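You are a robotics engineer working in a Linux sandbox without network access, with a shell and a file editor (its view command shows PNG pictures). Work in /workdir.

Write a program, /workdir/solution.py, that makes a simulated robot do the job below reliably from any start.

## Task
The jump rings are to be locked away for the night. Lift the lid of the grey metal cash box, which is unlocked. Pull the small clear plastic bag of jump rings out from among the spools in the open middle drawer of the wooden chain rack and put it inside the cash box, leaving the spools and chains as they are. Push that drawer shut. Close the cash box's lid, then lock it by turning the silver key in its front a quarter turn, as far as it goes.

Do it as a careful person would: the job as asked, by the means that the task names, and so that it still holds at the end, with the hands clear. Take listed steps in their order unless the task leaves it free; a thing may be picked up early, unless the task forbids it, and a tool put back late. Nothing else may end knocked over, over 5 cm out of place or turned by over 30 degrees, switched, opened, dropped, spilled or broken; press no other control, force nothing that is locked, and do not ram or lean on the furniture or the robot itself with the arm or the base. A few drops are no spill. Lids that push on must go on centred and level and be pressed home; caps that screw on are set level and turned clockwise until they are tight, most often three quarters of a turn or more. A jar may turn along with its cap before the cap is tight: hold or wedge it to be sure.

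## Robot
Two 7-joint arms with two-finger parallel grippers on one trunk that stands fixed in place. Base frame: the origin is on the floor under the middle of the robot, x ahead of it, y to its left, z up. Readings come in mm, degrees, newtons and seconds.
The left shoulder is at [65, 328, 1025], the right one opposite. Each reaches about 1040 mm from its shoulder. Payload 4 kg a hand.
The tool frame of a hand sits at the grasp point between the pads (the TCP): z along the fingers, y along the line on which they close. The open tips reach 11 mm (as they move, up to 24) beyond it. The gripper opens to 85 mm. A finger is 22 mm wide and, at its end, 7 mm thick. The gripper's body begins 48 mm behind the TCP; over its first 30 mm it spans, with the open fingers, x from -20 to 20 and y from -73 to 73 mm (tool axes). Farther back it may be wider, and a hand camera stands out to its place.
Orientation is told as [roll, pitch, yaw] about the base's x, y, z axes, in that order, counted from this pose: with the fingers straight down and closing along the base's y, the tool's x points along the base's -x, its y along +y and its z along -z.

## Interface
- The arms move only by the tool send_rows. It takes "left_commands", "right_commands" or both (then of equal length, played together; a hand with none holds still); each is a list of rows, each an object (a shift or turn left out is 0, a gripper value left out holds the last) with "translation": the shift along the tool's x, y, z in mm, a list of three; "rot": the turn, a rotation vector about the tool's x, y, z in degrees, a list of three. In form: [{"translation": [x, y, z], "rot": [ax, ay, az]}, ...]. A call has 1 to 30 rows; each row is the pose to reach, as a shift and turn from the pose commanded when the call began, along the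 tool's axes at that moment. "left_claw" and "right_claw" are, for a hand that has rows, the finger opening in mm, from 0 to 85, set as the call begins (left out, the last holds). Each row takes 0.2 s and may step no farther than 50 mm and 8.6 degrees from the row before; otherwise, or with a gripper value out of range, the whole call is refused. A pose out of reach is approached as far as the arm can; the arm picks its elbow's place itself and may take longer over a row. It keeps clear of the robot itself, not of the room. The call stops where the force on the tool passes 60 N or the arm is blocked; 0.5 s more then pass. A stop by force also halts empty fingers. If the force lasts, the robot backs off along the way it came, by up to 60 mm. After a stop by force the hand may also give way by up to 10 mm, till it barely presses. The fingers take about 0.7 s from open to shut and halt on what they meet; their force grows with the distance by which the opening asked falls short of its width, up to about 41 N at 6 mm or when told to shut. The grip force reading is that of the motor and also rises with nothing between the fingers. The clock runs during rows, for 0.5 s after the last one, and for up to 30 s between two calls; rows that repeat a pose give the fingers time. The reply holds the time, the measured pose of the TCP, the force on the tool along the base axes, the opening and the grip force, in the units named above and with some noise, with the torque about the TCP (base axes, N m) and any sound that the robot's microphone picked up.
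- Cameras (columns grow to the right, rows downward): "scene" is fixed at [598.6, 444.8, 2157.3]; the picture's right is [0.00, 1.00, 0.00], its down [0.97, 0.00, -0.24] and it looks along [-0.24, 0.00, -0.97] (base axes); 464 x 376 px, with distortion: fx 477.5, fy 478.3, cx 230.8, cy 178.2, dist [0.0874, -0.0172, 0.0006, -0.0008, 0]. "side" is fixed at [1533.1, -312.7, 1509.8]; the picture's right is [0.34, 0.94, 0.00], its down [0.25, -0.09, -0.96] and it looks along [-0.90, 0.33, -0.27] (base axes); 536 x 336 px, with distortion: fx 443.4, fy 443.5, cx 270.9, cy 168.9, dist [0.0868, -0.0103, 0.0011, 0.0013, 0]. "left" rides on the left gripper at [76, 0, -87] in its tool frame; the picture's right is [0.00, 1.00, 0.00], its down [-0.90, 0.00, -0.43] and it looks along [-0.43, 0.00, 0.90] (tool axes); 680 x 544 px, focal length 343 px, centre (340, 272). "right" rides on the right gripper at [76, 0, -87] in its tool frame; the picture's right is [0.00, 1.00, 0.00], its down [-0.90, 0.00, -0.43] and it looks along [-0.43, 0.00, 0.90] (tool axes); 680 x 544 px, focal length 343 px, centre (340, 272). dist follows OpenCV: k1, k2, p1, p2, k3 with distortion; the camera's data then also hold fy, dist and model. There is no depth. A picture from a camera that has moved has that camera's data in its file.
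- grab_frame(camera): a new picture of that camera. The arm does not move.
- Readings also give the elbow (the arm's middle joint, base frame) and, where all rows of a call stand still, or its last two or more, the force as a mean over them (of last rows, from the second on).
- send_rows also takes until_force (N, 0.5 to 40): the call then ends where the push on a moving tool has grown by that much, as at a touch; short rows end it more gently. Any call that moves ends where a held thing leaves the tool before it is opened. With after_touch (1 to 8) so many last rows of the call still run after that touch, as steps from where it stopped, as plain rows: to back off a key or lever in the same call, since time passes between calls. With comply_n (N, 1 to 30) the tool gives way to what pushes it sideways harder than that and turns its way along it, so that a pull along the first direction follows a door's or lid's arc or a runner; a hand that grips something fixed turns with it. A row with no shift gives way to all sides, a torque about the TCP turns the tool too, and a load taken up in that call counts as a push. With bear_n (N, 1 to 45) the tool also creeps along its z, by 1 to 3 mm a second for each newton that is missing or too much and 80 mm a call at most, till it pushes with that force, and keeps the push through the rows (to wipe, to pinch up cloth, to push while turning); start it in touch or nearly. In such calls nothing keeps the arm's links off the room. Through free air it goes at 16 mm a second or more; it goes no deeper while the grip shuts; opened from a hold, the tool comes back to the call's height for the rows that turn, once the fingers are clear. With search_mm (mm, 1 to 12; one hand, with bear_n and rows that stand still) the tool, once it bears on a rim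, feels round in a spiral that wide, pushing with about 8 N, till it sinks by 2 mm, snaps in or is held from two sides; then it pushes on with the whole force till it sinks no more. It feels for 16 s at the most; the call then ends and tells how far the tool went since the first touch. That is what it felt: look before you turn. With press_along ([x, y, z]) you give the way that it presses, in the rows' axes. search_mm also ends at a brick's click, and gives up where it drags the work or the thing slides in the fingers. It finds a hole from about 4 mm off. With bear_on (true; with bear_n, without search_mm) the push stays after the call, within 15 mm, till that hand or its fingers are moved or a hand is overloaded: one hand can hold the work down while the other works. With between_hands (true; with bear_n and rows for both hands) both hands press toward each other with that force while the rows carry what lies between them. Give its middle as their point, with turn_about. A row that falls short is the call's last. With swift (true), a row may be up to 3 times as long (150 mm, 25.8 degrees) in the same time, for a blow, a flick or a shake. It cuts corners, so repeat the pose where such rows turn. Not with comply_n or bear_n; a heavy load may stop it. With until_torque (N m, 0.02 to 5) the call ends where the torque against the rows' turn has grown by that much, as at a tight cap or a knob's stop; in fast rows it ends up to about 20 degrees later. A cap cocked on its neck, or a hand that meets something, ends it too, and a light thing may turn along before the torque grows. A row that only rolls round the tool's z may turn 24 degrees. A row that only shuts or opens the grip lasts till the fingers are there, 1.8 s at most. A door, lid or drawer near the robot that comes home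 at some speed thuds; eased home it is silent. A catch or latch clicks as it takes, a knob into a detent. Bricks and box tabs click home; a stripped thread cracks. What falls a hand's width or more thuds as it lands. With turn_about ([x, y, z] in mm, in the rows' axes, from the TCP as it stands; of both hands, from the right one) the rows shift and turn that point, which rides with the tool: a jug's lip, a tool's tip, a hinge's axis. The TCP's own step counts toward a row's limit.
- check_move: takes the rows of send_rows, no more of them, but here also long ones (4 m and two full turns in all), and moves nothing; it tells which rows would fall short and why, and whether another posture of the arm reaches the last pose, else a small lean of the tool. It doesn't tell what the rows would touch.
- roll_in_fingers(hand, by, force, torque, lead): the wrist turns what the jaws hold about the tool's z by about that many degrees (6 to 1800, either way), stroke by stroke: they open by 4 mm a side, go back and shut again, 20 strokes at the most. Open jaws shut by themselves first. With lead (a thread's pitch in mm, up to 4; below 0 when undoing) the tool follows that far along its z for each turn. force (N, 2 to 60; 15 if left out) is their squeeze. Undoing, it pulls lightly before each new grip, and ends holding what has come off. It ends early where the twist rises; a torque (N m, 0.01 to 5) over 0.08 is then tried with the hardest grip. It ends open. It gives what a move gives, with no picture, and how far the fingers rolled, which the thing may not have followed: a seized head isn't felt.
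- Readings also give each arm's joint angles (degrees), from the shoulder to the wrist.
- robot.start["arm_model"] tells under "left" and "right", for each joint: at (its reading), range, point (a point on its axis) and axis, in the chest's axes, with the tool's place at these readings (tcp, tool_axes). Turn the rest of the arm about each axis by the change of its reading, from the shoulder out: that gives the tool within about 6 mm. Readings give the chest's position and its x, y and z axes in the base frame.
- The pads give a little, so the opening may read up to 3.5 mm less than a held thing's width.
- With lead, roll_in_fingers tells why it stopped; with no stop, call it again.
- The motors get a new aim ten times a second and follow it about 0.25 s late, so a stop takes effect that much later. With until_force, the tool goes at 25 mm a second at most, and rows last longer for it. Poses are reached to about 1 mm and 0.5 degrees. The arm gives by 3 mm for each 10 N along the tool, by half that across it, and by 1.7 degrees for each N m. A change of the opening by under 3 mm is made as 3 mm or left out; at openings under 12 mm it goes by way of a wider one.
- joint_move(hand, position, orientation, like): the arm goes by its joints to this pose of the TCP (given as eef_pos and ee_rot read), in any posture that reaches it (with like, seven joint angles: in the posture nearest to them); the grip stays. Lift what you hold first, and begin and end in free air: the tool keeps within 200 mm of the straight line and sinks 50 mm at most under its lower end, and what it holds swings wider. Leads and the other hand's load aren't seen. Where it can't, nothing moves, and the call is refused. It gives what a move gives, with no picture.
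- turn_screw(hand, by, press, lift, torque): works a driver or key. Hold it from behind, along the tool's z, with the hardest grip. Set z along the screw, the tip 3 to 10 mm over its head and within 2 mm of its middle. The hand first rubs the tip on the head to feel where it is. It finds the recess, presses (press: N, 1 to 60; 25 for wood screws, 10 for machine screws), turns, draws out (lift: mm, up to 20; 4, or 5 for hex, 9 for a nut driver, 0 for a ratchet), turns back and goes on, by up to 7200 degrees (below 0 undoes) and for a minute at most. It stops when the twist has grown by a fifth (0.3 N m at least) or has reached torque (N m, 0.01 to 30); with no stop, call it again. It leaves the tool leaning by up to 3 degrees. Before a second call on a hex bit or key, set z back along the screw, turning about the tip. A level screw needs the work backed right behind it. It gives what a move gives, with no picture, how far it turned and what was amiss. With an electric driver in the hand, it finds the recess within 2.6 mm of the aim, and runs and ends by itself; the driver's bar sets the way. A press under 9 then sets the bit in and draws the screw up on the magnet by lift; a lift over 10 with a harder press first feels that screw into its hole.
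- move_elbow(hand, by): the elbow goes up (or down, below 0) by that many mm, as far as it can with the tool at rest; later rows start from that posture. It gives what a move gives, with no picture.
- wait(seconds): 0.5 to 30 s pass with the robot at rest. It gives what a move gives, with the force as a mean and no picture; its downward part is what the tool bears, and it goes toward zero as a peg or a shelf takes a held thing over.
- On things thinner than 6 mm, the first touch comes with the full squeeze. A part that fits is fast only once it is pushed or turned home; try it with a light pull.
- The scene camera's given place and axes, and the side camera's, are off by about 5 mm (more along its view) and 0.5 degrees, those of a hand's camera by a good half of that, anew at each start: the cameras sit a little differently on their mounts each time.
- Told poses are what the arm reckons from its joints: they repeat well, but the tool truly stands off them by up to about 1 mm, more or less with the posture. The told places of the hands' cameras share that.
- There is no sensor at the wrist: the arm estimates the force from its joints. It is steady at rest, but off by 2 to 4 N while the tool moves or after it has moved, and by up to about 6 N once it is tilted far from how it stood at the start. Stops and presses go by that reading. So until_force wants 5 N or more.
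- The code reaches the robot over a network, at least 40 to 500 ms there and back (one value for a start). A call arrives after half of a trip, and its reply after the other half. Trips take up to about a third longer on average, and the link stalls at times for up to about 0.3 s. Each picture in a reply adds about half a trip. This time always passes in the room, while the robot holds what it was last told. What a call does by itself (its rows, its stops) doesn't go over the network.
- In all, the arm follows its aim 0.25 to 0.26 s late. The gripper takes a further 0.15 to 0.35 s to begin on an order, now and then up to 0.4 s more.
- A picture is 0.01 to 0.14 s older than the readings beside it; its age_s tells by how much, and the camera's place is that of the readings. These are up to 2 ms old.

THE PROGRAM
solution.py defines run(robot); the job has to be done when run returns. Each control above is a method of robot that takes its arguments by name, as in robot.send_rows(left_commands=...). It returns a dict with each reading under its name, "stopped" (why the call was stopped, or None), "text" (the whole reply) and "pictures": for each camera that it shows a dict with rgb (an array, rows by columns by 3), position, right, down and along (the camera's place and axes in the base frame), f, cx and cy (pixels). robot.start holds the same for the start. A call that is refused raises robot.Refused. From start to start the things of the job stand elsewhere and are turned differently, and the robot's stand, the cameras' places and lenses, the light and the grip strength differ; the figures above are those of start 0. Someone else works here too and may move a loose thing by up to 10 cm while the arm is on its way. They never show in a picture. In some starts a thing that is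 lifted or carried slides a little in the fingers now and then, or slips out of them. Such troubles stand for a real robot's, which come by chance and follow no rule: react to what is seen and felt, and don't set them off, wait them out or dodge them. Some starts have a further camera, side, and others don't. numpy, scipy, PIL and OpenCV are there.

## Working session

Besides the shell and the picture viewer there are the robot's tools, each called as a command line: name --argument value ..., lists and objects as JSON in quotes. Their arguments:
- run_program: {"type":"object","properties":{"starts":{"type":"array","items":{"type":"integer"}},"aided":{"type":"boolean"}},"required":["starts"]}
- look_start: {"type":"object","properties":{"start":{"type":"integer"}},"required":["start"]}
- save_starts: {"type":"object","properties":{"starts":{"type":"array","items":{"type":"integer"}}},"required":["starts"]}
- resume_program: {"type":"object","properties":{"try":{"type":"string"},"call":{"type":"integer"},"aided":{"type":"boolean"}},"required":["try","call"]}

Start 0 reads:
clock: 0.0
left_eef_pos: [373.5, 335.5, 1129.5]
left_ee_rot: [0.0, 0.0, 0.0]
left_contact_force: [0.0, 0.0, 0.0]
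left_torque: [0.0, 0.0, 0.0]
left_width: 85.0
left_grasp_force: 0.0
left_joint angles: [112.2, -36.9, 63.9, 92.8, 33.6, 103.0, 134.8]
left_elbow: [162.1, 556.0, 1365.0]
right_eef_pos: [373.5, -335.3, 1129.4]
right_ee_rot: [0.0, 0.0, 0.0]
right_contact_force: [0.0, 0.0, 0.0]
right_torque: [0.0, 0.0, 0.0]
right_width: 85.0
right_grasp_force: 0.1
right_joint angles: [79.7, 20.9, 111.0, 92.9, -19.5, 94.6, -149.0]
right_elbow: [102.1, -180.0, 1416.1]
chest position: [0.1, 0.1, 1024.7]
chest axes: [[1.0, 0.0, 0.0], [0.0, 1.0, 0.0], [0.0, 0.0, 1.0]]
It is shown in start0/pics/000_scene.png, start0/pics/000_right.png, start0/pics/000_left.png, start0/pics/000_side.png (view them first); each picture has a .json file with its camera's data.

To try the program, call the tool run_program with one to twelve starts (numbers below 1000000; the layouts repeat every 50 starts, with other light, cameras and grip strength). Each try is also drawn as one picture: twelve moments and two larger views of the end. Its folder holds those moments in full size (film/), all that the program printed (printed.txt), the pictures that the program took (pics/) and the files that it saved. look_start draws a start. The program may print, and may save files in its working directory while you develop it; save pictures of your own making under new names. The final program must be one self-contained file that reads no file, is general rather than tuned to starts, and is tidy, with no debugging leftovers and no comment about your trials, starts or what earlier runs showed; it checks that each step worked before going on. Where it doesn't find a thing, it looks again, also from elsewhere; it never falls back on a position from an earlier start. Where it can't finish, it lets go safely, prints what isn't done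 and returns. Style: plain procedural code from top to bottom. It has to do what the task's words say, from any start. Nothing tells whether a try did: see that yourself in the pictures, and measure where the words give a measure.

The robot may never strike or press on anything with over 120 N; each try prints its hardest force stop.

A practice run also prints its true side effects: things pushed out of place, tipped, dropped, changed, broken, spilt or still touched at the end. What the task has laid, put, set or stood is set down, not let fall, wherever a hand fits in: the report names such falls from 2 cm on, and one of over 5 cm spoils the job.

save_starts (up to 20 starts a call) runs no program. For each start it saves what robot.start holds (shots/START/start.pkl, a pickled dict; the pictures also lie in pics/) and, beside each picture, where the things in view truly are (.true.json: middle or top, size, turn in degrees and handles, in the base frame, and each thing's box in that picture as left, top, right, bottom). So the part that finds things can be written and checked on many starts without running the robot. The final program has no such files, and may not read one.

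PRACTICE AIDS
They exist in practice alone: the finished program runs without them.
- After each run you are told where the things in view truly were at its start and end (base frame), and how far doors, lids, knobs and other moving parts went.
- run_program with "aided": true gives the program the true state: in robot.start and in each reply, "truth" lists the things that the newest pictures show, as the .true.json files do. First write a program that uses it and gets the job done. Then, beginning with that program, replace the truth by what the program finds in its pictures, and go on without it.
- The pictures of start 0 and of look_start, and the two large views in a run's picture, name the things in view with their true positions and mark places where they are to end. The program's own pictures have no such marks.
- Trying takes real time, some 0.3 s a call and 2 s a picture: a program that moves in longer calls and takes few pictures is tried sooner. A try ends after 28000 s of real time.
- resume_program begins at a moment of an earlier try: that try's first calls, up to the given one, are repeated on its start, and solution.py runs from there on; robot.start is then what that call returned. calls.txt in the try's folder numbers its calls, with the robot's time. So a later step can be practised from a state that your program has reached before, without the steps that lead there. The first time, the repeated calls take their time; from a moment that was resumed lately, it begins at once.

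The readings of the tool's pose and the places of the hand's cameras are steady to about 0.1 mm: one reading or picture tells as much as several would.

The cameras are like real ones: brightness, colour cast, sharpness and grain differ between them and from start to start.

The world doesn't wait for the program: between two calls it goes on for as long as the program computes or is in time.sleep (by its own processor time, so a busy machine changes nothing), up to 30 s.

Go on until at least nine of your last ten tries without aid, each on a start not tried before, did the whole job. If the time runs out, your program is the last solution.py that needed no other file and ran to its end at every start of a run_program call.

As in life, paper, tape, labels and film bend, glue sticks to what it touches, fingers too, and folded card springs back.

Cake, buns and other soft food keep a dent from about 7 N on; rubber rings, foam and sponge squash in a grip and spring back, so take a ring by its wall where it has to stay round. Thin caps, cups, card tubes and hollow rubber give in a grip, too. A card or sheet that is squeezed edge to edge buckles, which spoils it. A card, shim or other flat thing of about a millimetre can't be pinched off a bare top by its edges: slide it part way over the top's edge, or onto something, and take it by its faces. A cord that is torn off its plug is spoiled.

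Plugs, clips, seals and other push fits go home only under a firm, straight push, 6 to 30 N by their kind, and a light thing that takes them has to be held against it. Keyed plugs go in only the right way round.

```bash
cd /workdir; ls -laR . | head -50; cat start0/pics/*.json; nproc; python3 -c "import cv2, scipy, numpy; print(cv2.__version__, scipy.__version__, numpy.__version__)"; pip list 2>/dev/null
```

```text
.:
total 16
drwxr-xr-x  4 agent agent 4096 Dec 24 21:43 .
drwxr-xr-x 22 root  root  4096 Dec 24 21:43 ..
drwxr-xr-x  2 agent agent 4096 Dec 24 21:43 pics
drwxr-xr-x  3 agent agent 4096 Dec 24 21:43 start0

./pics:
total 8
drwxr-xr-x 2 agent agent 4096 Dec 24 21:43 .
drwxr-xr-x 4 agent agent 4096 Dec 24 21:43 ..

./start0:
total 12
drwxr-xr-x 3 agent agent 4096 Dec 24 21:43 .
drwxr-xr-x 4 agent agent 4096 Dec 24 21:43 ..
drwxr-xr-x 2 agent agent 4096 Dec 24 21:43 pics

./start0/pics:
total 1592
drwxr-xr-x 2 agent agent   4096 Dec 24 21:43 .
drwxr-xr-x 3 agent agent   4096 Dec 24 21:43 ..
-rw-r--r-- 1 agent agent    191 Jan  1  1970 000_left.json
-rw-r--r-- 1 agent agent 565380 Jan  1  1970 000_left.png
-rw-r--r-- 1 agent agent    194 Jan  1  1970 000_right.json
-rw-r--r-- 1 agent agent 497765 Jan  1  1970 000_right.png
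-rw-r--r-- 1 agent agent    257 Jan  1  1970 000_scene.json
-rw-r--r-- 1 agent agent 272209 Jan  1  1970 000_scene.png
-rw-r--r-- 1 agent agent    274 Jan  1  1970 000_side.json
-rw-r--r-- 1 agent agent 261552 Jan  1  1970 000_side.png
{"position": [296.2, 334.1, 1215.8], "right": [0.0001, 1.0, -0.0008], "down": [0.903, 0.0002, 0.4297], "along": [0.4297, -0.0007, -0.903], "f": 342.8, "cx": 340.0, "cy": 272.0, "age_s": 0.03}{"position": [298.4, -334.8, 1216.5], "right": [-0.0004, 1.0, 0.0002], "down": [0.9031, 0.0002, 0.4295], "along": [0.4295, 0.0004, -0.9031], "f": 342.8, "cx": 340.0, "cy": 272.0, "age_s": 0.042}{"position": [598.6, 444.8, 2157.3], "right": [0.0, 1.0, 0.0], "down": [0.97, 0.0, -0.2432], "along": [-0.2432, 0.0, -0.97], "f": 477.5, "cx": 230.8, "cy": 178.2, "fy": 478.3, "dist": [0.0874, -0.0172, 0.0006, -0.0008, 0], "model": "radial", "age_s": 0.037}{"position": [1533.1, -312.7, 1509.8], "right": [0.3442, 0.9389, 0.0], "down": [0.2516, -0.0922, -0.9634], "along": [-0.9045, 0.3317, -0.268], "f": 443.4, "cx": 270.9, "cy": 168.9, "fy": 443.5, "dist": [0.0868, -0.0103, 0.0011, 0.0013, 0], "model": "radial", "age_s": 0.048}2
4.12.0 1.16.1 2.3.5
```

View /workdir/start0/pics/000_scene.png

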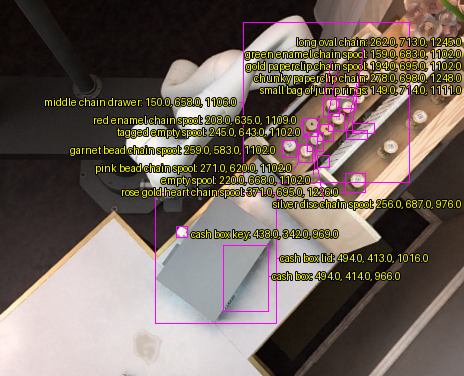

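View /workdir/start0/pics/000_right.png

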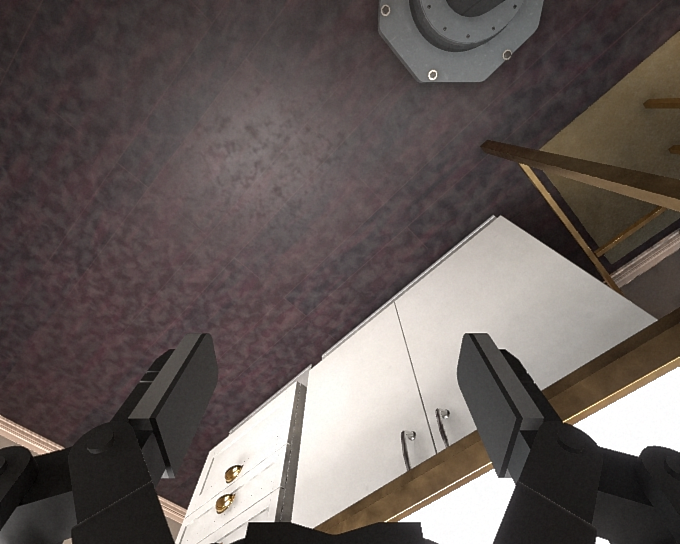

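View /workdir/start0/pics/000_left.png

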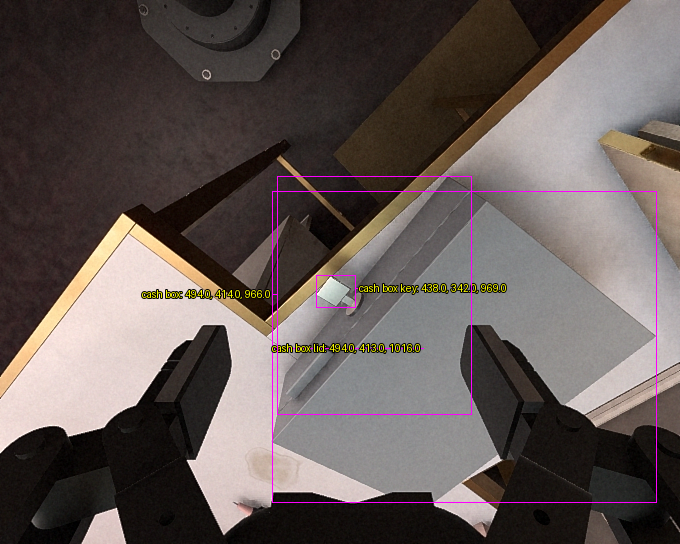

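View /workdir/start0/pics/000_side.png

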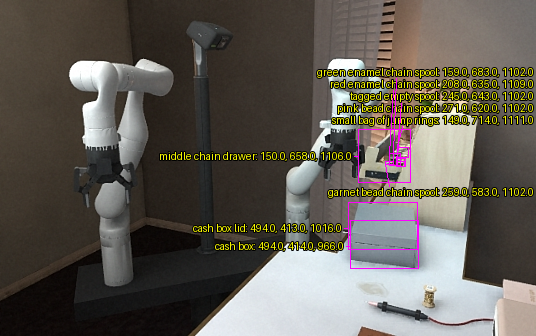

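save_starts --starts '[0,1,2,3,4,5,6,7,8,9,10,11,12,13,14,15,16,17,18,19]'

```text
shots/0: start.pkl, pics/000_scene.true.json, pics/000_right.true.json, pics/000_left.true.json, pics/000_side.true.json
shots/1: start.pkl, pics/000_scene.true.json, pics/000_right.true.json, pics/000_left.true.json, pics/000_side.true.json
shots/2: start.pkl, pics/000_scene.true.json, pics/000_right.true.json, pics/000_left.true.json, pics/000_side.true.json
shots/3: start.pkl, pics/000_scene.true.json, pics/000_right.true.json, pics/000_left.true.json, pics/000_side.true.json
shots/4: start.pkl, pics/000_scene.true.json, pics/000_right.true.json, pics/000_left.true.json, pics/000_side.true.json
shots/5: start.pkl, pics/000_scene.true.json, pics/000_right.true.json, pics/000_left.true.json, pics/000_side.true.json
shots/6: start.pkl, pics/000_scene.true.json, pics/000_right.true.json, pics/000_left.true.json, pics/000_side.true.json
shots/7: start.pkl, pics/000_scene.true.json, pics/000_right.true.json, pics/000_left.true.json, pics/000_side.true.json
shots/8: start.pkl, pics/000_scene.true.json, pics/000_right.true.json, pics/000_left.true.json, pics/000_side.true.json
shots/9: start.pkl, pics/000_scene.true.json, pics/000_right.true.json, pics/000_left.true.json, pics/000_side.true.json
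shots/10: start.pkl, pics/000_scene.true.json, pics/000_right.true.json, pics/000_left.true.json, pics/000_side.true.json
shots/11: start.pkl, pics/000_scene.true.json, pics/000_right.true.json, pics/000_left.true.json, pics/000_side.true.json
shots/12: start.pkl, pics/000_scene.true.json, pics/000_right.true.json, pics/000_left.true.json, pics/000_side.true.json
shots/13: start.pkl, pics/000_scene.true.json, pics/000_right.true.json, pics/000_left.true.json, pics/000_side.true.json
shots/14: start.pkl, pics/000_scene.true.json, pics/000_right.true.json, pics/000_left.true.json, pics/000_side.true.json
shots/15: start.pkl, pics/000_scene.true.json, pics/000_right.true.json, pics/000_left.true.json, pics/000_side.true.json
shots/16: start.pkl, pics/000_scene.true.json, pics/000_right.true.json, pics/000_left.true.json, pics/000_side.true.json
shots/17: start.pkl, pics/000_scene.true.json, pics/000_right.true.json, pics/000_left.true.json, pics/000_side.true.json
shots/18: start.pkl, pics/000_scene.true.json, pics/000_right.true.json, pics/000_left.true.json, pics/000_side.true.json
shots/19: start.pkl, pics/000_scene.true.json, pics/000_right.true.json, pics/000_left.true.json, pics/000_side.true.json
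```

```bash
cd /workdir; ls shots/0 shots/0/pics; python3 -c "
import pickle,json
d=pickle.load(open('shots/0/start.pkl','rb'))
for k,v in d.items():
    if k=='pictures':
        for c,p in v.items(): print(c,{a:(b if a!='rgb' else b.shape) for a,b in p.items()})
    else: print(k,':',v)
"; cat shots/0/pics/000_scene.true.json
```

```text
shots/0:
pics
start.pkl

shots/0/pics:
000_left.json
000_left.png
000_left.true.json
000_right.json
000_right.png
000_right.true.json
000_scene.json
000_scene.png
000_scene.true.json
000_side.json
000_side.png
000_side.true.json
stopped : None
text : clock: 0.0
left_eef_pos: [373.5, 335.5, 1129.5]
left_ee_rot: [0.0, 0.0, 0.0]
left_contact_force: [0.0, 0.0, 0.0]
left_torque: [0.0, 0.0, 0.0]
left_width: 85.0
left_grasp_force: 0.0
left_joint angles: [112.2, -36.9, 63.9, 92.8, 33.6, 103.0, 134.8]
left_elbow: [162.1, 556.0, 1365.0]
right_eef_pos: [373.5, -335.3, 1129.4]
right_ee_rot: [0.0, 0.0, 0.0]
right_contact_force: [0.0, 0.0, 0.0]
right_torque: [0.0, 0.0, 0.0]
right_width: 85.0
right_grasp_force: 0.1
right_joint angles: [79.7, 20.9, 111.0, 92.9, -19.5, 94.6, -149.0]
right_elbow: [102.1, -180.0, 1416.1]
chest position: [0.1, 0.1, 1024.7]
chest axes: [[1.0, 0.0, 0.0], [0.0, 1.0, 0.0], [0.0, 0.0, 1.0]]
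clock : 0.0
left_eef_pos : [373.5, 335.5, 1129.5]
left_ee_rot : [0.0, 0.0, 0.0]
left_contact_force : [0.0, 0.0, 0.0]
left_torque : [0.0, 0.0, 0.0]
left_width : 85.0
left_grasp_force : 0.0
left_joint angles : [112.2, -36.9, 63.9, 92.8, 33.6, 103.0, 134.8]
left_elbow : [162.1, 556.0, 1365.0]
right_eef_pos : [373.5, -335.3, 1129.4]
right_ee_rot : [0.0, 0.0, 0.0]
right_contact_force : [0.0, 0.0, 0.0]
right_torque : [0.0, 0.0, 0.0]
right_width : 85.0
right_grasp_force : 0.1
right_joint angles : [79.7, 20.9, 111.0, 92.9, -19.5, 94.6, -149.0]
right_elbow : [102.1, -180.0, 1416.1]
chest position : [0.1, 0.1, 1024.7]
chest axes : [[1.0, 0.0, 0.0], [0.0, 1.0, 0.0], [0.0, 0.0, 1.0]]
scene {'position': array([ 598.6,  444.8, 2157.3]), 'right': array([0., 1., 0.]), 'down': array([ 0.97  ,  0.    , -0.2432]), 'along': array([-0.2432,  0.    , -0.97  ]), 'f': 477.5, 'cx': 230.8, 'cy': 178.2, 'fy': 478.3, 'dist': array([ 0.0874, -0.0172,  0.0006, -0.0008,  0.    ]), 'model': 'radial', 'age_s': 0.037, 'rgb': (376, 464, 3)}
right {'position': array([ 298.4, -334.8, 1216.5]), 'right': array([-4.e-04,  1.e+00,  2.e-04]), 'down': array([9.031e-01, 2.000e-04, 4.295e-01]), 'along': array([ 4.295e-01,  4.000e-04, -9.031e-01]), 'f': 342.8, 'cx': 340.0, 'cy': 272.0, 'age_s': 0.042, 'rgb': (544, 680, 3)}
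left {'position': array([ 296.2,  334.1, 1215.8]), 'right': array([ 1.e-04,  1.e+00, -8.e-04]), 'down': array([9.030e-01, 2.000e-04, 4.297e-01]), 'along': array([ 4.297e-01, -7.000e-04, -9.030e-01]), 'f': 342.8, 'cx': 340.0, 'cy': 272.0, 'age_s': 0.03, 'rgb': (544, 680, 3)}
side {'position': array([1533.1, -312.7, 1509.8]), 'right': array([0.3442, 0.9389, 0.    ]), 'down': array([ 0.2516, -0.0922, -0.9634]), 'along': array([-0.9045,  0.3317, -0.268 ]), 'f': 443.4, 'cx': 270.9, 'cy': 168.9, 'fy': 443.5, 'dist': array([ 0.0868, -0.0103,  0.0011,  0.0013,  0.    ]), 'model': 'radial', 'age_s': 0.048, 'rgb': (336, 536, 3)}
arm_model : {'left': {'at': [112.21, -36.87, 63.93, 92.77, 33.6, 102.97, 134.82], 'range': [[-175.0, 175.0], [-126.0, 126.0], [-175.0, 175.0], [2.0, 145.0], [-175.0, 175.0], [-117.0, 117.0], [-175.0, 175.0]], 'point': [[60.0, 330.0, -128.4], [65.0, 328.0, 0.0], [118.6, 442.4, 168.3], [162.0, 556.1, 340.0], [300.8, 408.9, 390.3], [373.5, 335.6, 414.1], [373.4, 335.4, 246.7]], 'axis': [[0.0, 0.0, -1.0], [0.9258, -0.378, 0.0], [0.2268, 0.5555, 0.8], [0.6785, 0.4991, -0.539], [0.6869, -0.6911, 0.2248], [0.7092, 0.705, 0.0003], [0.0005, -0.0001, -1.0]], 'slides': [False, False, False, False, False, False, False], 'tcp': [373.5, 335.4, 104.6], 'tool_axes': [[-1.0, -0.0002, -0.0005], [-0.0002, 1.0, -0.0001], [0.0005, -0.0001, -1.0]]}, 'right': {'at': [79.68, 20.87, 110.96, 92.92, -19.53, 94.57, -148.98], 'range': [[-175.0, 175.0], [-126.0, 126.0], [-175.0, 175.0], [2.0, 145.0], [-175.0, 175.0], [-117.0, 117.0], [-175.0, 175.0]], 'point': [[60.0, -330.0, -128.4], [65.3, -331.0, 0.0], [85.0, -258.4, 196.6], [101.6, -179.6, 391.0], [283.0, -281.5, 405.5], [373.6, -335.7, 413.9], [373.7, -335.5, 246.5]], 'axis': [[0.0, 0.0, 1.0], [-0.9838, 0.1791, 0.0], [-0.0638, -0.3505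, -0.9344], [0.5082, 0.7944, -0.3327], [-0.8545, 0.5134, -0.0796], [0.515, 0.8572, 0.0006], [-0.0002, -0.0006, 1.0]], 'slides': [False, False, False, False, False, False, False], 'tcp': [373.7, -335.4, 104.4], 'tool_axes': [[-1.0, -0.0004, -0.0002], [-0.0004, 1.0, 0.0006], [0.0002, 0.0006, -1.0]]}}
{"time_s": 0.0, "things": [{"name": "cash box lid", "centre": [494.0, 413.0, 1016.0], "handles": [[491.0, 307.0, 1000.0]], "moves": "turns", "axis": [-0.82, 0.58, 0.0], "pivot": [544.0, 486.0, 994.0], "now": -0.0, "shut_open": [0.0, 105.0], "box": [155, 192, 276, 323]}, {"name": "small bag of jump rings", "centre": [149.0, 714.0, 1111.0], "size": [42.0, 1.0, 63.0], "yaw": 76.0, "tilt": 3, "foot_top_z": [1080.0, 1143.0], "box": [336, 96, 356, 108]}, {"name": "middle chain drawer", "centre": [150.0, 658.0, 1106.0], "handles": [[249.0, 498.0, 1146.0]], "moves": "slides", "axis": [-0.71, -0.71, 0.0], "now": 125.0, "shut_open": [0.0, 125.0], "box": [243, 22, 409, 182]}, {"name": "cash box key", "centre": [438.0, 342.0, 969.0], "handles": [[433.0, 328.0, 970.0]], "moves": "turns", "axis": [-0.58, -0.82, 0.0], "pivot": [446.0, 347.0, 970.0], "now": 90.0, "shut_open": [0.0, 90.0], "box": [176, 226, 187, 237]}, {"name": "cash box", "centre": [494.0, 414.0, 966.0], "size": [250.0, 172.0, 53.0], "yaw": -35.0, "tilt": 0, "foot_top_z": [940.0, 993.0], "box": [223, 245, 268, 311]}, {"name": "garnet bead chain spool", "centre": [259.0, 583.0, 1102.0], "size": [27.0, 27.0, 43.0], "yaw": -45.0, "tilt": 0, "foot_top_z": [1080.0, 1123.0], "box": [282, 140, 296, 157]}, {"name": "pink bead chain spool", "centre": [271.0, 620.0, 1102.0], "size": [27.0, 27.0, 43.0], "yaw": -45.0, "tilt": 0, "foot_top_z": [1080.0, 1123.0], "box": [298, 145, 312, 162]}, {"name": "tagged empty spool", "centre": [245.0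, 643.0, 1102.0], "size": [27.0, 27.0, 43.0], "yaw": -45.0, "tilt": 0, "foot_top_z": [1080.0, 1123.0], "box": [307, 132, 323, 151]}, {"name": "red enamel chain spool", "centre": [208.0, 635.0, 1109.0], "size": [27.0, 27.0, 59.0], "yaw": -45.0, "tilt": 0, "foot_top_z": [1080.0, 1138.0], "box": [303, 118, 318, 136]}, {"name": "empty spool", "centre": [220.0, 668.0, 1102.0], "size": [27.0, 27.0, 43.0], "yaw": -45.0, "tilt": 0, "foot_top_z": [1080.0, 1123.0], "box": [317, 124, 333, 141]}, {"name": "rose gold heart chain spool", "centre": [371.0, 695.0, 1226.0], "size": [27.0, 27.0, 43.0], "yaw": -45.0, "tilt": 0, "foot_top_z": [1204.0, 1248.0], "box": [345, 173, 365, 192]}, {"name": "chunky paperclip chain", "centre": [278.0, 698.0, 1248.0], "corners": [[285.0, 705.0, 1293.0], [285.0, 705.0, 1293.0], [271.0, 690.0, 1204.0], [271.0, 690.0, 1204.0]], "top_z": 1293.0, "box": [346, 130, 367, 139]}, {"name": "silver disc chain spool", "centre": [256.0, 687.0, 976.0], "size": [27.0, 27.0, 43.0], "yaw": -45.0, "tilt": 0, "foot_top_z": [955.0, 998.0], "box": [317, 155, 329, 167]}, {"name": "gold paperclip chain spool", "centre": [194.0, 695.0, 1102.0], "size": [27.0, 27.0, 43.0], "yaw": -45.0, "tilt": 0, "foot_top_z": [1080.0, 1123.0], "box": [328, 113, 344, 131]}, {"name": "green enamel chain spool", "centre": [159.0, 683.0, 1102.0], "size": [27.0, 27.0, 43.0], "yaw": -45.0, "tilt": 0, "foot_top_z": [1080.0, 1123.0], "box": [323, 99, 339, 116]}, {"name": "long oval chain", "centre": [262.0, 713.0, 1245.0], "corners": [[270.0, 721.0, 1292.0], [270.0, 721.0, 1292.0], [255.0, 705.0, 1198.0], [255.0, 705.0, 1198.0]], "top_z": 1292.0, "box": [352, 123, 374, 133]}]}
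```

save_starts --starts '[20,21,22,23,24,25,26,27,28,29]'

```text
shots/20: start.pkl, pics/000_scene.true.json, pics/000_right.true.json, pics/000_left.true.json, pics/000_side.true.json
shots/21: start.pkl, pics/000_scene.true.json, pics/000_right.true.json, pics/000_left.true.json, pics/000_side.true.json
shots/22: start.pkl, pics/000_scene.true.json, pics/000_right.true.json, pics/000_left.true.json, pics/000_side.true.json
shots/23: start.pkl, pics/000_scene.true.json, pics/000_right.true.json, pics/000_left.true.json, pics/000_side.true.json
shots/24: start.pkl, pics/000_scene.true.json, pics/000_right.true.json, pics/000_left.true.json, pics/000_side.true.json
shots/25: start.pkl, pics/000_scene.true.json, pics/000_right.true.json, pics/000_left.true.json, pics/000_side.true.json
shots/26: start.pkl, pics/000_scene.true.json, pics/000_right.true.json, pics/000_left.true.json, pics/000_side.true.json
shots/27: start.pkl, pics/000_scene.true.json, pics/000_right.true.json, pics/000_left.true.json, pics/000_side.true.json
shots/28: start.pkl, pics/000_scene.true.json, pics/000_right.true.json, pics/000_left.true.json, pics/000_side.true.json
shots/29: start.pkl, pics/000_scene.true.json, pics/000_right.true.json, pics/000_left.true.json, pics/000_side.true.json
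```

```bash
cd /workdir; cat > tab.py <<'E'
import pickle,json,glob,sys
import numpy as np
for s in range(30):
    d=pickle.load(open(f'shots/{s}/start.pkl','rb'))
    T={}
    for f in glob.glob(f'shots/{s}/pics/*.true.json'):
        for t in json.load(open(f))['things']: T[t['name']]=t
    b=T.get('cash box',{});k=T.get('cash box key',{});dr=T.get('middle chain drawer',{});g=T.get('small bag of jump rings',{});l=T.get('cash box lid',{})
    print(s,list(d['pictures']),d['left_eef_pos'],d['right_eef_pos'],d['chest position'],'scene',d['pictures']['scene']['position'],d['pictures']['scene']['rgb'].shape,d['pictures']['left']['rgb'].shape,d['pictures']['left']['f'])
    print('   box',b.get('centre'),b.get('size'),b.get('yaw'),'key',k.get('pivot'),k.get('now'),k.get('axis'),'lid',l.get('handles'),l.get('shut_open'))
    print('   dr',dr.get('centre'),dr.get('handles'),dr.get('axis'),dr.get('now'),'bag',g.get('centre'),g.get('size'),g.get('yaw'),g.get('tilt'))
E
python3 tab.py
```

```text
0 ['scene', 'right', 'left', 'side'] [373.5, 335.5, 1129.5] [373.5, -335.3, 1129.4] [0.1, 0.1, 1024.7] scene [ 598.6  444.8 2157.3] (376, 464, 3) (544, 680, 3) 342.8
   box [494.0, 414.0, 966.0] [250.0, 172.0, 53.0] -35.0 key [446.0, 347.0, 970.0] 90.0 [-0.58, -0.82, 0.0] lid [[491.0, 307.0, 1000.0]] [0.0, 105.0]
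   dr [150.0, 658.0, 1106.0] [[249.0, 498.0, 1146.0]] [-0.71, -0.71, 0.0] 125.0 bag [149.0, 714.0, 1111.0] [42.0, 1.0, 63.0] 76.0 3
1 ['scene', 'right', 'left', 'side'] [374.0, 335.4, 1129.0] [373.5, -335.1, 1129.3] [-0.2, -0.2, 1024.8] scene [ 510.1 -177.7 2025.8] (376, 464, 3) (544, 680, 3) 342.8
   box None None None key [510.0, -84.0, 970.0] 90.0 [-0.99, -0.12, 0.0] lid [[510.0, -144.0, 1000.0]] [0.0, 105.0]
   dr [521.0, 359.0, 1106.0] [[478.0, 177.0, 1146.0]] [-1.0, 0.0, 0.0] 125.0 bag [560.0, 400.0, 1111.0] [42.0, 1.0, 63.0] 31.0 3
2 ['scene', 'right', 'left', 'side'] [373.8, 335.2, 1129.5] [373.2, -334.5, 1129.6] [-0.1, -0.1, 1024.8] scene [ 373.7  104.8 2066.6] (376, 464, 3) (544, 680, 3) 342.8
   box None None None key [512.0, -105.0, 970.0] 90.0 [-1.0, -0.1, 0.0] lid [[511.0, -165.0, 1000.0]] [0.0, 105.0]
   dr [521.0, 359.0, 1106.0] [[478.0, 177.0, 1146.0]] [-1.0, 0.0, 0.0] 125.0 bag [560.0, 400.0, 1111.0] [42.0, 1.0, 63.0] 31.0 3
3 ['scene', 'right', 'left', 'side'] [373.5, 334.8, 1130.0] [373.2, -334.8, 1128.9] [0.1, -0.0, 1024.8] scene [ 656.9  -81.6 2095.4] (376, 464, 3) (544, 680, 3) 342.8
   box None None None key [557.0, -209.0, 970.0] 90.0 [-0.97, -0.24, 0.0] lid [[565.0, -269.0, 1000.0]] [0.0, 105.0]
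   dr [521.0, 309.0, 1106.0] [[478.0, 127.0, 1146.0]] [-1.0, 0.0, 0.0] 125.0 bag [560.0, 350.0, 1111.0] [42.0, 1.0, 63.0] 31.0 3
4 ['scene', 'right', 'left', 'side'] [373.4, 335.3, 1129.3] [373.0, -335.2, 1129.0] [0.2, 0.0, 1024.7] scene [ 470.5 -337.6 1981.1] (376, 464, 3) (544, 680, 3) 342.8
   box None None None key [568.0, -100.0, 970.0] 90.0 [-0.99, -0.16, 0.0] lid [[571.0, -160.0, 1000.0]] [0.0, 105.0]
   dr [571.0, 309.0, 1106.0] [[528.0, 127.0, 1146.0]] [-1.0, 0.0, 0.0] 125.0 bag [610.0, 350.0, 1111.0] [42.0, 1.0, 63.0] 31.0 3
5 ['scene', 'right', 'left', 'side'] [373.8, 335.3, 1129.3] [373.8, -335.6, 1129.7] [-0.1, 0.1, 1024.8] scene [ 455.1    8.3 2126.5] (376, 464, 3) (544, 680, 3) 342.8
   box None None None key [636.0, -249.0, 970.0] 90.0 [-0.99, -0.15, 0.0] lid [[638.0, -309.0, 1000.0]] [0.0, 105.0]
   dr [621.0, 259.0, 1106.0] [[578.0, 77.0, 1146.0]] [-1.0, 0.0, 0.0] 125.0 bag [660.0, 300.0, 1111.0] [42.0, 1.0, 63.0] 31.0 3
6 ['scene', 'right', 'left', 'side'] [374.0, 335.5, 1129.6] [374.0, -335.0, 1129.6] [0.0, 0.2, 1024.7] scene [ 513.7 -150.6 2139.5] (376, 464, 3) (544, 680, 3) 342.8
   box None None None key [572.0, -241.0, 970.0] 90.0 [-0.99, 0.15, 0.0] lid [[556.0, -299.0, 1000.0]] [0.0, 105.0]
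   dr [571.0, 309.0, 1106.0] [[528.0, 127.0, 1146.0]] [-1.0, 0.0, 0.0] 125.0 bag [610.0, 350.0, 1111.0] [42.0, 1.0, 63.0] 31.0 3
7 ['scene', 'right', 'left', 'side'] [373.6, 335.5, 1129.4] [373.8, -335.4, 1129.3] [0.1, 0.1, 1024.7] scene [ 332.   -88.7 2037.2] (376, 464, 3) (544, 680, 3) 342.8
   box None None None key [460.0, -12.0, 970.0] 90.0 [-0.99, -0.14, 0.0] lid [[461.0, -72.0, 1000.0]] [0.0, 105.0]
   dr [471.0, 409.0, 1106.0] [[428.0, 227.0, 1146.0]] [-1.0, 0.0, 0.0] 125.0 bag [510.0, 450.0, 1111.0] [42.0, 1.0, 63.0] 31.0 3
8 ['scene', 'right', 'left', 'side'] [373.1, 335.6, 1129.4] [374.1, -335.1, 1129.3] [0.0, 0.1, 1024.8] scene [ 754.6  336.5 2006.2] (376, 464, 3) (544, 680, 3) 342.8
   box None None None key [742.0, -163.0, 970.0] 90.0 [-1.0, -0.01, 0.0] lid [[736.0, -223.0, 1000.0]] [0.0, 105.0]
   dr [721.0, 259.0, 1106.0] [[678.0, 77.0, 1146.0]] [-1.0, 0.0, 0.0] 125.0 bag [760.0, 300.0, 1111.0] [42.0, 1.0, 63.0] 31.0 3
9 ['scene', 'right', 'left', 'side'] [373.9, 335.5, 1129.5] [373.5, -335.4, 1129.0] [-0.1, 0.0, 1024.9] scene [ 260.  -128.3 2072.3] (376, 464, 3) (544, 680, 3) 342.8
   box None None None key [550.0, -180.0, 970.0] 90.0 [-1.0, 0.06, 0.0] lid [[539.0, -239.0, 1000.0]] [0.0, 105.0]
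   dr [521.0, 259.0, 1106.0] [[478.0, 77.0, 1146.0]] [-1.0, 0.0, 0.0] 125.0 bag [560.0, 300.0, 1111.0] [42.0, 1.0, 63.0] 31.0 3
10 ['scene', 'right', 'left', 'side'] [373.4, 335.3, 1128.9] [373.7, -335.3, 1129.5] [0.1, 0.1, 1024.8] scene [ 764.5  -75.3 2076.6] (376, 464, 3) (544, 680, 3) 342.8
   box None None None key [581.0, 90.0, 970.0] 90.0 [-0.98, -0.21, 0.0] lid [[587.0, 29.0, 1000.0]] [0.0, 105.0]
   dr [571.0, 609.0, 1106.0] [[528.0, 427.0, 1146.0]] [-1.0, 0.0, 0.0] 125.0 bag [610.0, 650.0, 1111.0] [42.0, 1.0, 63.0] 31.0 3
11 ['scene', 'right', 'left', 'side'] [374.1, 334.9, 1130.2] [373.6, -334.4, 1129.5] [-0.1, -0.0, 1024.8] scene [ 536.7 -159.  2090.5] (376, 464, 3) (544, 680, 3) 342.8
   box None None None key [633.0, -198.0, 970.0] 90.0 [-0.99, -0.17, 0.0] lid [[636.0, -258.0, 1000.0]] [0.0, 105.0]
   dr [621.0, 259.0, 1106.0] [[578.0, 77.0, 1146.0]] [-1.0, 0.0, 0.0] 125.0 bag [660.0, 300.0, 1111.0] [42.0, 1.0, 63.0] 31.0 3
12 ['scene', 'right', 'left', 'side'] [373.5, 335.6, 1129.1] [373.6, -335.3, 1128.7] [-0.1, 0.1, 1024.8] scene [ 773.8  -52.8 2086.8] (376, 464, 3) (544, 680, 3) 342.8
   box [665.0, -268.0, 966.0] [250.0, 172.0, 53.0] -128.0 key [601.0, -217.0, 970.0] 90.0 [-0.78, 0.62, 0.0] lid [[558.0, -260.0, 1000.0]] [0.0, 105.0]
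   dr [905.0, 98.0, 1106.0] [[746.0, -1.0, 1146.0]] [-0.71, 0.71, 0.0] 125.0 bag [962.0, 98.0, 1111.0] [42.0, 1.0, 63.0] -14.0 3
13 ['scene', 'right', 'left', 'side'] [373.5, 335.8, 1129.1] [373.3, -335.2, 1129.3] [-0.1, -0.1, 1024.8] scene [ 506.   288.1 2082.7] (376, 464, 3) (544, 680, 3) 342.8
   box None None None key [529.0, -278.0, 970.0] 90.0 [-0.99, -0.11, 0.0] lid [[529.0, -338.0, 1000.0]] [0.0, 105.0]
   dr [521.0, 259.0, 1106.0] [[478.0, 77.0, 1146.0]] [-1.0, 0.0, 0.0] 125.0 bag [560.0, 300.0, 1111.0] [42.0, 1.0, 63.0] 31.0 3
14 ['scene', 'right', 'left', 'side'] [373.5, 335.4, 1129.1] [373.6, -335.3, 1129.1] [0.1, -0.0, 1024.8] scene [ 537.1 -189.  2132.8] (376, 464, 3) (544, 680, 3) 342.8
   box None None None key [563.0, -279.0, 970.0] 90.0 [-0.99, 0.1, 0.0] lid [[550.0, -338.0, 1000.0]] [0.0, 105.0]
   dr [521.0, 159.0, 1106.0] [[478.0, -23.0, 1146.0]] [-1.0, 0.0, 0.0] 125.0 bag [560.0, 200.0, 1111.0] [42.0, 1.0, 63.0] 31.0 3
15 ['scene', 'right', 'left', 'side'] [374.0, 335.2, 1129.8] [373.5, -335.3, 1129.0] [0.0, 0.2, 1024.8] scene [ 419.2  -63.3 2071.7] (376, 464, 3) (544, 680, 3) 342.8
   box None None None key [516.0, -135.0, 970.0] 90.0 [-0.97, -0.23, 0.0] lid [[523.0, -195.0, 1000.0]] [0.0, 105.0]
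   dr [521.0, 309.0, 1106.0] [[478.0, 127.0, 1146.0]] [-1.0, 0.0, 0.0] 125.0 bag [560.0, 350.0, 1111.0] [42.0, 1.0, 63.0] 31.0 3
16 ['scene', 'right', 'left', 'side'] [374.0, 335.5, 1130.4] [373.8, -335.5, 1129.4] [-0.1, -0.1, 1024.9] scene [ 702.   186.2 2040.9] (376, 464, 3) (544, 680, 3) 342.8
   box None None None key [560.0, -135.0, 970.0] 90.0 [-1.0, 0.01, 0.0] lid [[553.0, -195.0, 1000.0]] [0.0, 105.0]
   dr [571.0, 359.0, 1106.0] [[528.0, 177.0, 1146.0]] [-1.0, 0.0, 0.0] 125.0 bag [610.0, 400.0, 1111.0] [42.0, 1.0, 63.0] 31.0 3
17 ['scene', 'right', 'left', 'side'] [373.5, 335.0, 1129.1] [373.5, -335.9, 1129.1] [0.0, -0.1, 1024.7] scene [ 669.4 -158.4 2001.8] (376, 464, 3) (544, 680, 3) 342.8
   box None None None key [537.0, -43.0, 970.0] 90.0 [-1.0, -0.08, 0.0] lid [[535.0, -103.0, 1000.0]] [0.0, 105.0]
   dr [521.0, 459.0, 1106.0] [[478.0, 277.0, 1146.0]] [-1.0, 0.0, 0.0] 125.0 bag [560.0, 500.0, 1111.0] [42.0, 1.0, 63.0] 31.0 3
18 ['scene', 'right', 'left', 'side'] [373.9, 335.1, 1129.0] [372.8, -335.6, 1128.9] [0.0, -0.1, 1024.7] scene [ 449.9 -140.7 2035.6] (376, 464, 3) (544, 680, 3) 342.8
   box None None None key [554.0, -80.0, 970.0] 90.0 [-0.98, -0.19, 0.0] lid [[559.0, -141.0, 1000.0]] [0.0, 105.0]
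   dr [521.0, 359.0, 1106.0] [[478.0, 177.0, 1146.0]] [-1.0, 0.0, 0.0] 125.0 bag [560.0, 400.0, 1111.0] [42.0, 1.0, 63.0] 31.0 3
19 ['scene', 'right', 'left', 'side'] [373.6, 335.4, 1129.6] [372.9, -335.8, 1128.7] [-0.1, -0.1, 1024.8] scene [ 541.3   70.7 2030.9] (376, 464, 3) (544, 680, 3) 342.8
   box None None None key [487.0, -27.0, 970.0] 90.0 [-1.0, -0.05, 0.0] lid [[483.0, -87.0, 1000.0]] [0.0, 105.0]
   dr [471.0, 409.0, 1106.0] [[428.0, 227.0, 1146.0]] [-1.0, 0.0, 0.0] 125.0 bag [510.0, 450.0, 1111.0] [42.0, 1.0, 63.0] 31.0 3
20 ['scene', 'right', 'left', 'side'] [373.7, 335.2, 1129.7] [373.6, -335.5, 1129.5] [0.0, -0.1, 1024.8] scene [ 393.2  349.3 2026.9] (376, 464, 3) (544, 680, 3) 342.8
   box None None None key [529.0, -128.0, 970.0] 90.0 [-1.0, -0.06, 0.0] lid [[526.0, -188.0, 1000.0]] [0.0, 105.0]
   dr [521.0, 359.0, 1106.0] [[478.0, 177.0, 1146.0]] [-1.0, 0.0, 0.0] 125.0 bag [560.0, 400.0, 1111.0] [42.0, 1.0, 63.0] 31.0 3
21 ['scene', 'right', 'left', 'side'] [374.0, 335.2, 1129.2] [374.1, -335.3, 1129.6] [0.1, -0.1, 1024.7] scene [ 529.2  278.7 2079.6] (376, 464, 3) (544, 680, 3) 342.8
   box None None None key [723.0, -269.0, 970.0] 90.0 [-1.0, -0.01, 0.0] lid [[717.0, -329.0, 1000.0]] [0.0, 105.0]
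   dr [721.0, 259.0, 1106.0] [[678.0, 77.0, 1146.0]] [-1.0, 0.0, 0.0] 125.0 bag [760.0, 300.0, 1111.0] [42.0, 1.0, 63.0] 31.0 3
22 ['scene', 'right', 'left', 'side'] [373.8, 335.4, 1129.4] [373.8, -336.1, 1129.5] [0.0, -0.1, 1024.8] scene [ 335.5  351.8 2039.4] (376, 464, 3) (544, 680, 3) 342.8
   box None None None key [521.0, -205.0, 970.0] 90.0 [-1.0, 0.04, 0.0] lid [[512.0, -264.0, 1000.0]] [0.0, 105.0]
   dr [521.0, 259.0, 1106.0] [[478.0, 77.0, 1146.0]] [-1.0, 0.0, 0.0] 125.0 bag [560.0, 300.0, 1111.0] [42.0, 1.0, 63.0] 31.0 3
23 ['scene', 'right', 'left', 'side'] [373.7, 334.2, 1129.8] [373.6, -335.5, 1129.7] [0.0, -0.0, 1024.8] scene [ 427.    26.1 2096.7] (376, 464, 3) (544, 680, 3) 342.8
   box None None None key [693.0, -197.0, 970.0] 90.0 [-0.99, -0.11, 0.0] lid [[693.0, -257.0, 1000.0]] [0.0, 105.0]
   dr [671.0, 309.0, 1106.0] [[628.0, 127.0, 1146.0]] [-1.0, 0.0, 0.0] 125.0 bag [710.0, 350.0, 1111.0] [42.0, 1.0, 63.0] 31.0 3
24 ['scene', 'right', 'left', 'side'] [373.2, 335.4, 1129.4] [373.6, -335.5, 1129.0] [-0.0, -0.1, 1024.8] scene [ 394.2   99.3 2060.1] (376, 464, 3) (544, 680, 3) 342.8
   box None None None key [538.0, -99.0, 970.0] 90.0 [-0.97, -0.23, 0.0] lid [[545.0, -159.0, 1000.0]] [0.0, 105.0]
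   dr [521.0, 359.0, 1106.0] [[478.0, 177.0, 1146.0]] [-1.0, 0.0, 0.0] 125.0 bag [560.0, 400.0, 1111.0] [42.0, 1.0, 63.0] 31.0 3
25 ['scene', 'right', 'left', 'side'] [373.2, 336.1, 1129.3] [373.8, -335.4, 1129.4] [-0.1, 0.1, 1024.8] scene [ 366.   -49.3 2118.1] (376, 464, 3) (544, 680, 3) 342.8
   box None None None key [566.0, -231.0, 970.0] 90.0 [-0.98, -0.21, 0.0] lid [[571.0, -291.0, 1000.0]] [0.0, 105.0]
   dr [571.0, 209.0, 1106.0] [[528.0, 27.0, 1146.0]] [-1.0, 0.0, 0.0] 125.0 bag [610.0, 250.0, 1111.0] [42.0, 1.0, 63.0] 31.0 3
26 ['scene', 'right', 'left', 'side'] [373.5, 335.8, 1129.1] [373.7, -335.7, 1129.0] [0.1, -0.2, 1024.9] scene [4.3240e+02 2.0000e+00 2.0886e+03] (376, 464, 3) (544, 680, 3) 342.8
   box None None None key [555.0, -113.0, 970.0] 90.0 [-0.96, -0.27, 0.0] lid [[564.0, -172.0, 1000.0]] [0.0, 105.0]
   dr [521.0, 409.0, 1106.0] [[478.0, 227.0, 1146.0]] [-1.0, 0.0, 0.0] 125.0 bag [560.0, 450.0, 1111.0] [42.0, 1.0, 63.0] 31.0 3
27 ['scene', 'right', 'left', 'side'] [374.1, 335.4, 1129.1] [373.9, -335.6, 1129.1] [-0.1, -0.1, 1024.8] scene [ 487.3 -233.5 1986.6] (376, 464, 3) (544, 680, 3) 342.8
   box None None None key [483.0, -21.0, 970.0] 90.0 [-1.0, -0.01, 0.0] lid [[476.0, -81.0, 1000.0]] [0.0, 105.0]
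   dr [471.0, 409.0, 1106.0] [[428.0, 227.0, 1146.0]] [-1.0, 0.0, 0.0] 125.0 bag [510.0, 450.0, 1111.0] [42.0, 1.0, 63.0] 31.0 3
28 ['scene', 'right', 'left', 'side'] [373.5, 336.0, 1129.2] [373.5, -335.1, 1129.3] [-0.1, 0.0, 1024.8] scene [ 470.6  183.8 2049.9] (376, 464, 3) (544, 680, 3) 342.8
   box None None None key [489.0, -48.0, 970.0] 90.0 [-1.0, 0.08, 0.0] lid [[477.0, -108.0, 1000.0]] [0.0, 105.0]
   dr [471.0, 409.0, 1106.0] [[428.0, 227.0, 1146.0]] [-1.0, 0.0, 0.0] 125.0 bag [510.0, 450.0, 1111.0] [42.0, 1.0, 63.0] 31.0 3
29 ['scene', 'right', 'left', 'side'] [373.8, 335.2, 1129.3] [373.6, -335.1, 1129.3] [0.0, -0.1, 1024.9] scene [ 603.6  272.9 2079.2] (376, 464, 3) (544, 680, 3) 342.8
   box None None None key [621.0, -222.0, 970.0] 90.0 [-1.0, 0.06, 0.0] lid [[610.0, -281.0, 1000.0]] [0.0, 105.0]
   dr [621.0, 259.0, 1106.0] [[578.0, 77.0, 1146.0]] [-1.0, 0.0, 0.0] 125.0 bag [660.0, 300.0, 1111.0] [42.0, 1.0, 63.0] 31.0 3
```

```bash
cd /workdir; cat > mont.py <<'E'
import pickle,sys,cv2,numpy as np
cam=sys.argv[1]; ids=[int(a) for a in sys.argv[3:]]
ims=[]
for s in ids:
    d=pickle.load(open(f'shots/{s}/start.pkl','rb'))
    if cam not in d['pictures']: continue
    im=d['pictures'][cam]['rgb'][:,:,::-1].copy()
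    h,w=im.shape[:2]; k=min(600/w,480/h)
    im=cv2.resize(im,None,fx=k,fy=k,interpolation=cv2.INTER_CUBIC)
    c=np.zeros((480,600,3),np.uint8); c[:im.shape[0],:im.shape[1]]=im[:480,:600]
    cv2.putText(c,str(s),(5,25),0,0.8,(0,255,255),2)
    ims.append(c)
while len(ims)%3: ims.append(np.zeros_like(ims[0]))
cv2.imwrite(sys.argv[2],np.vstack([np.hstack(ims[i:i+3]) for i in range(0,len(ims),3)]))
E
mkdir -p v; python3 mont.py scene v/m1.png 0 1 2 3 4 5 6 7 8;  python3 mont.py left v/m2.png 0 1 2 3 4 5 6 7 8
```

```text
(no output)
```

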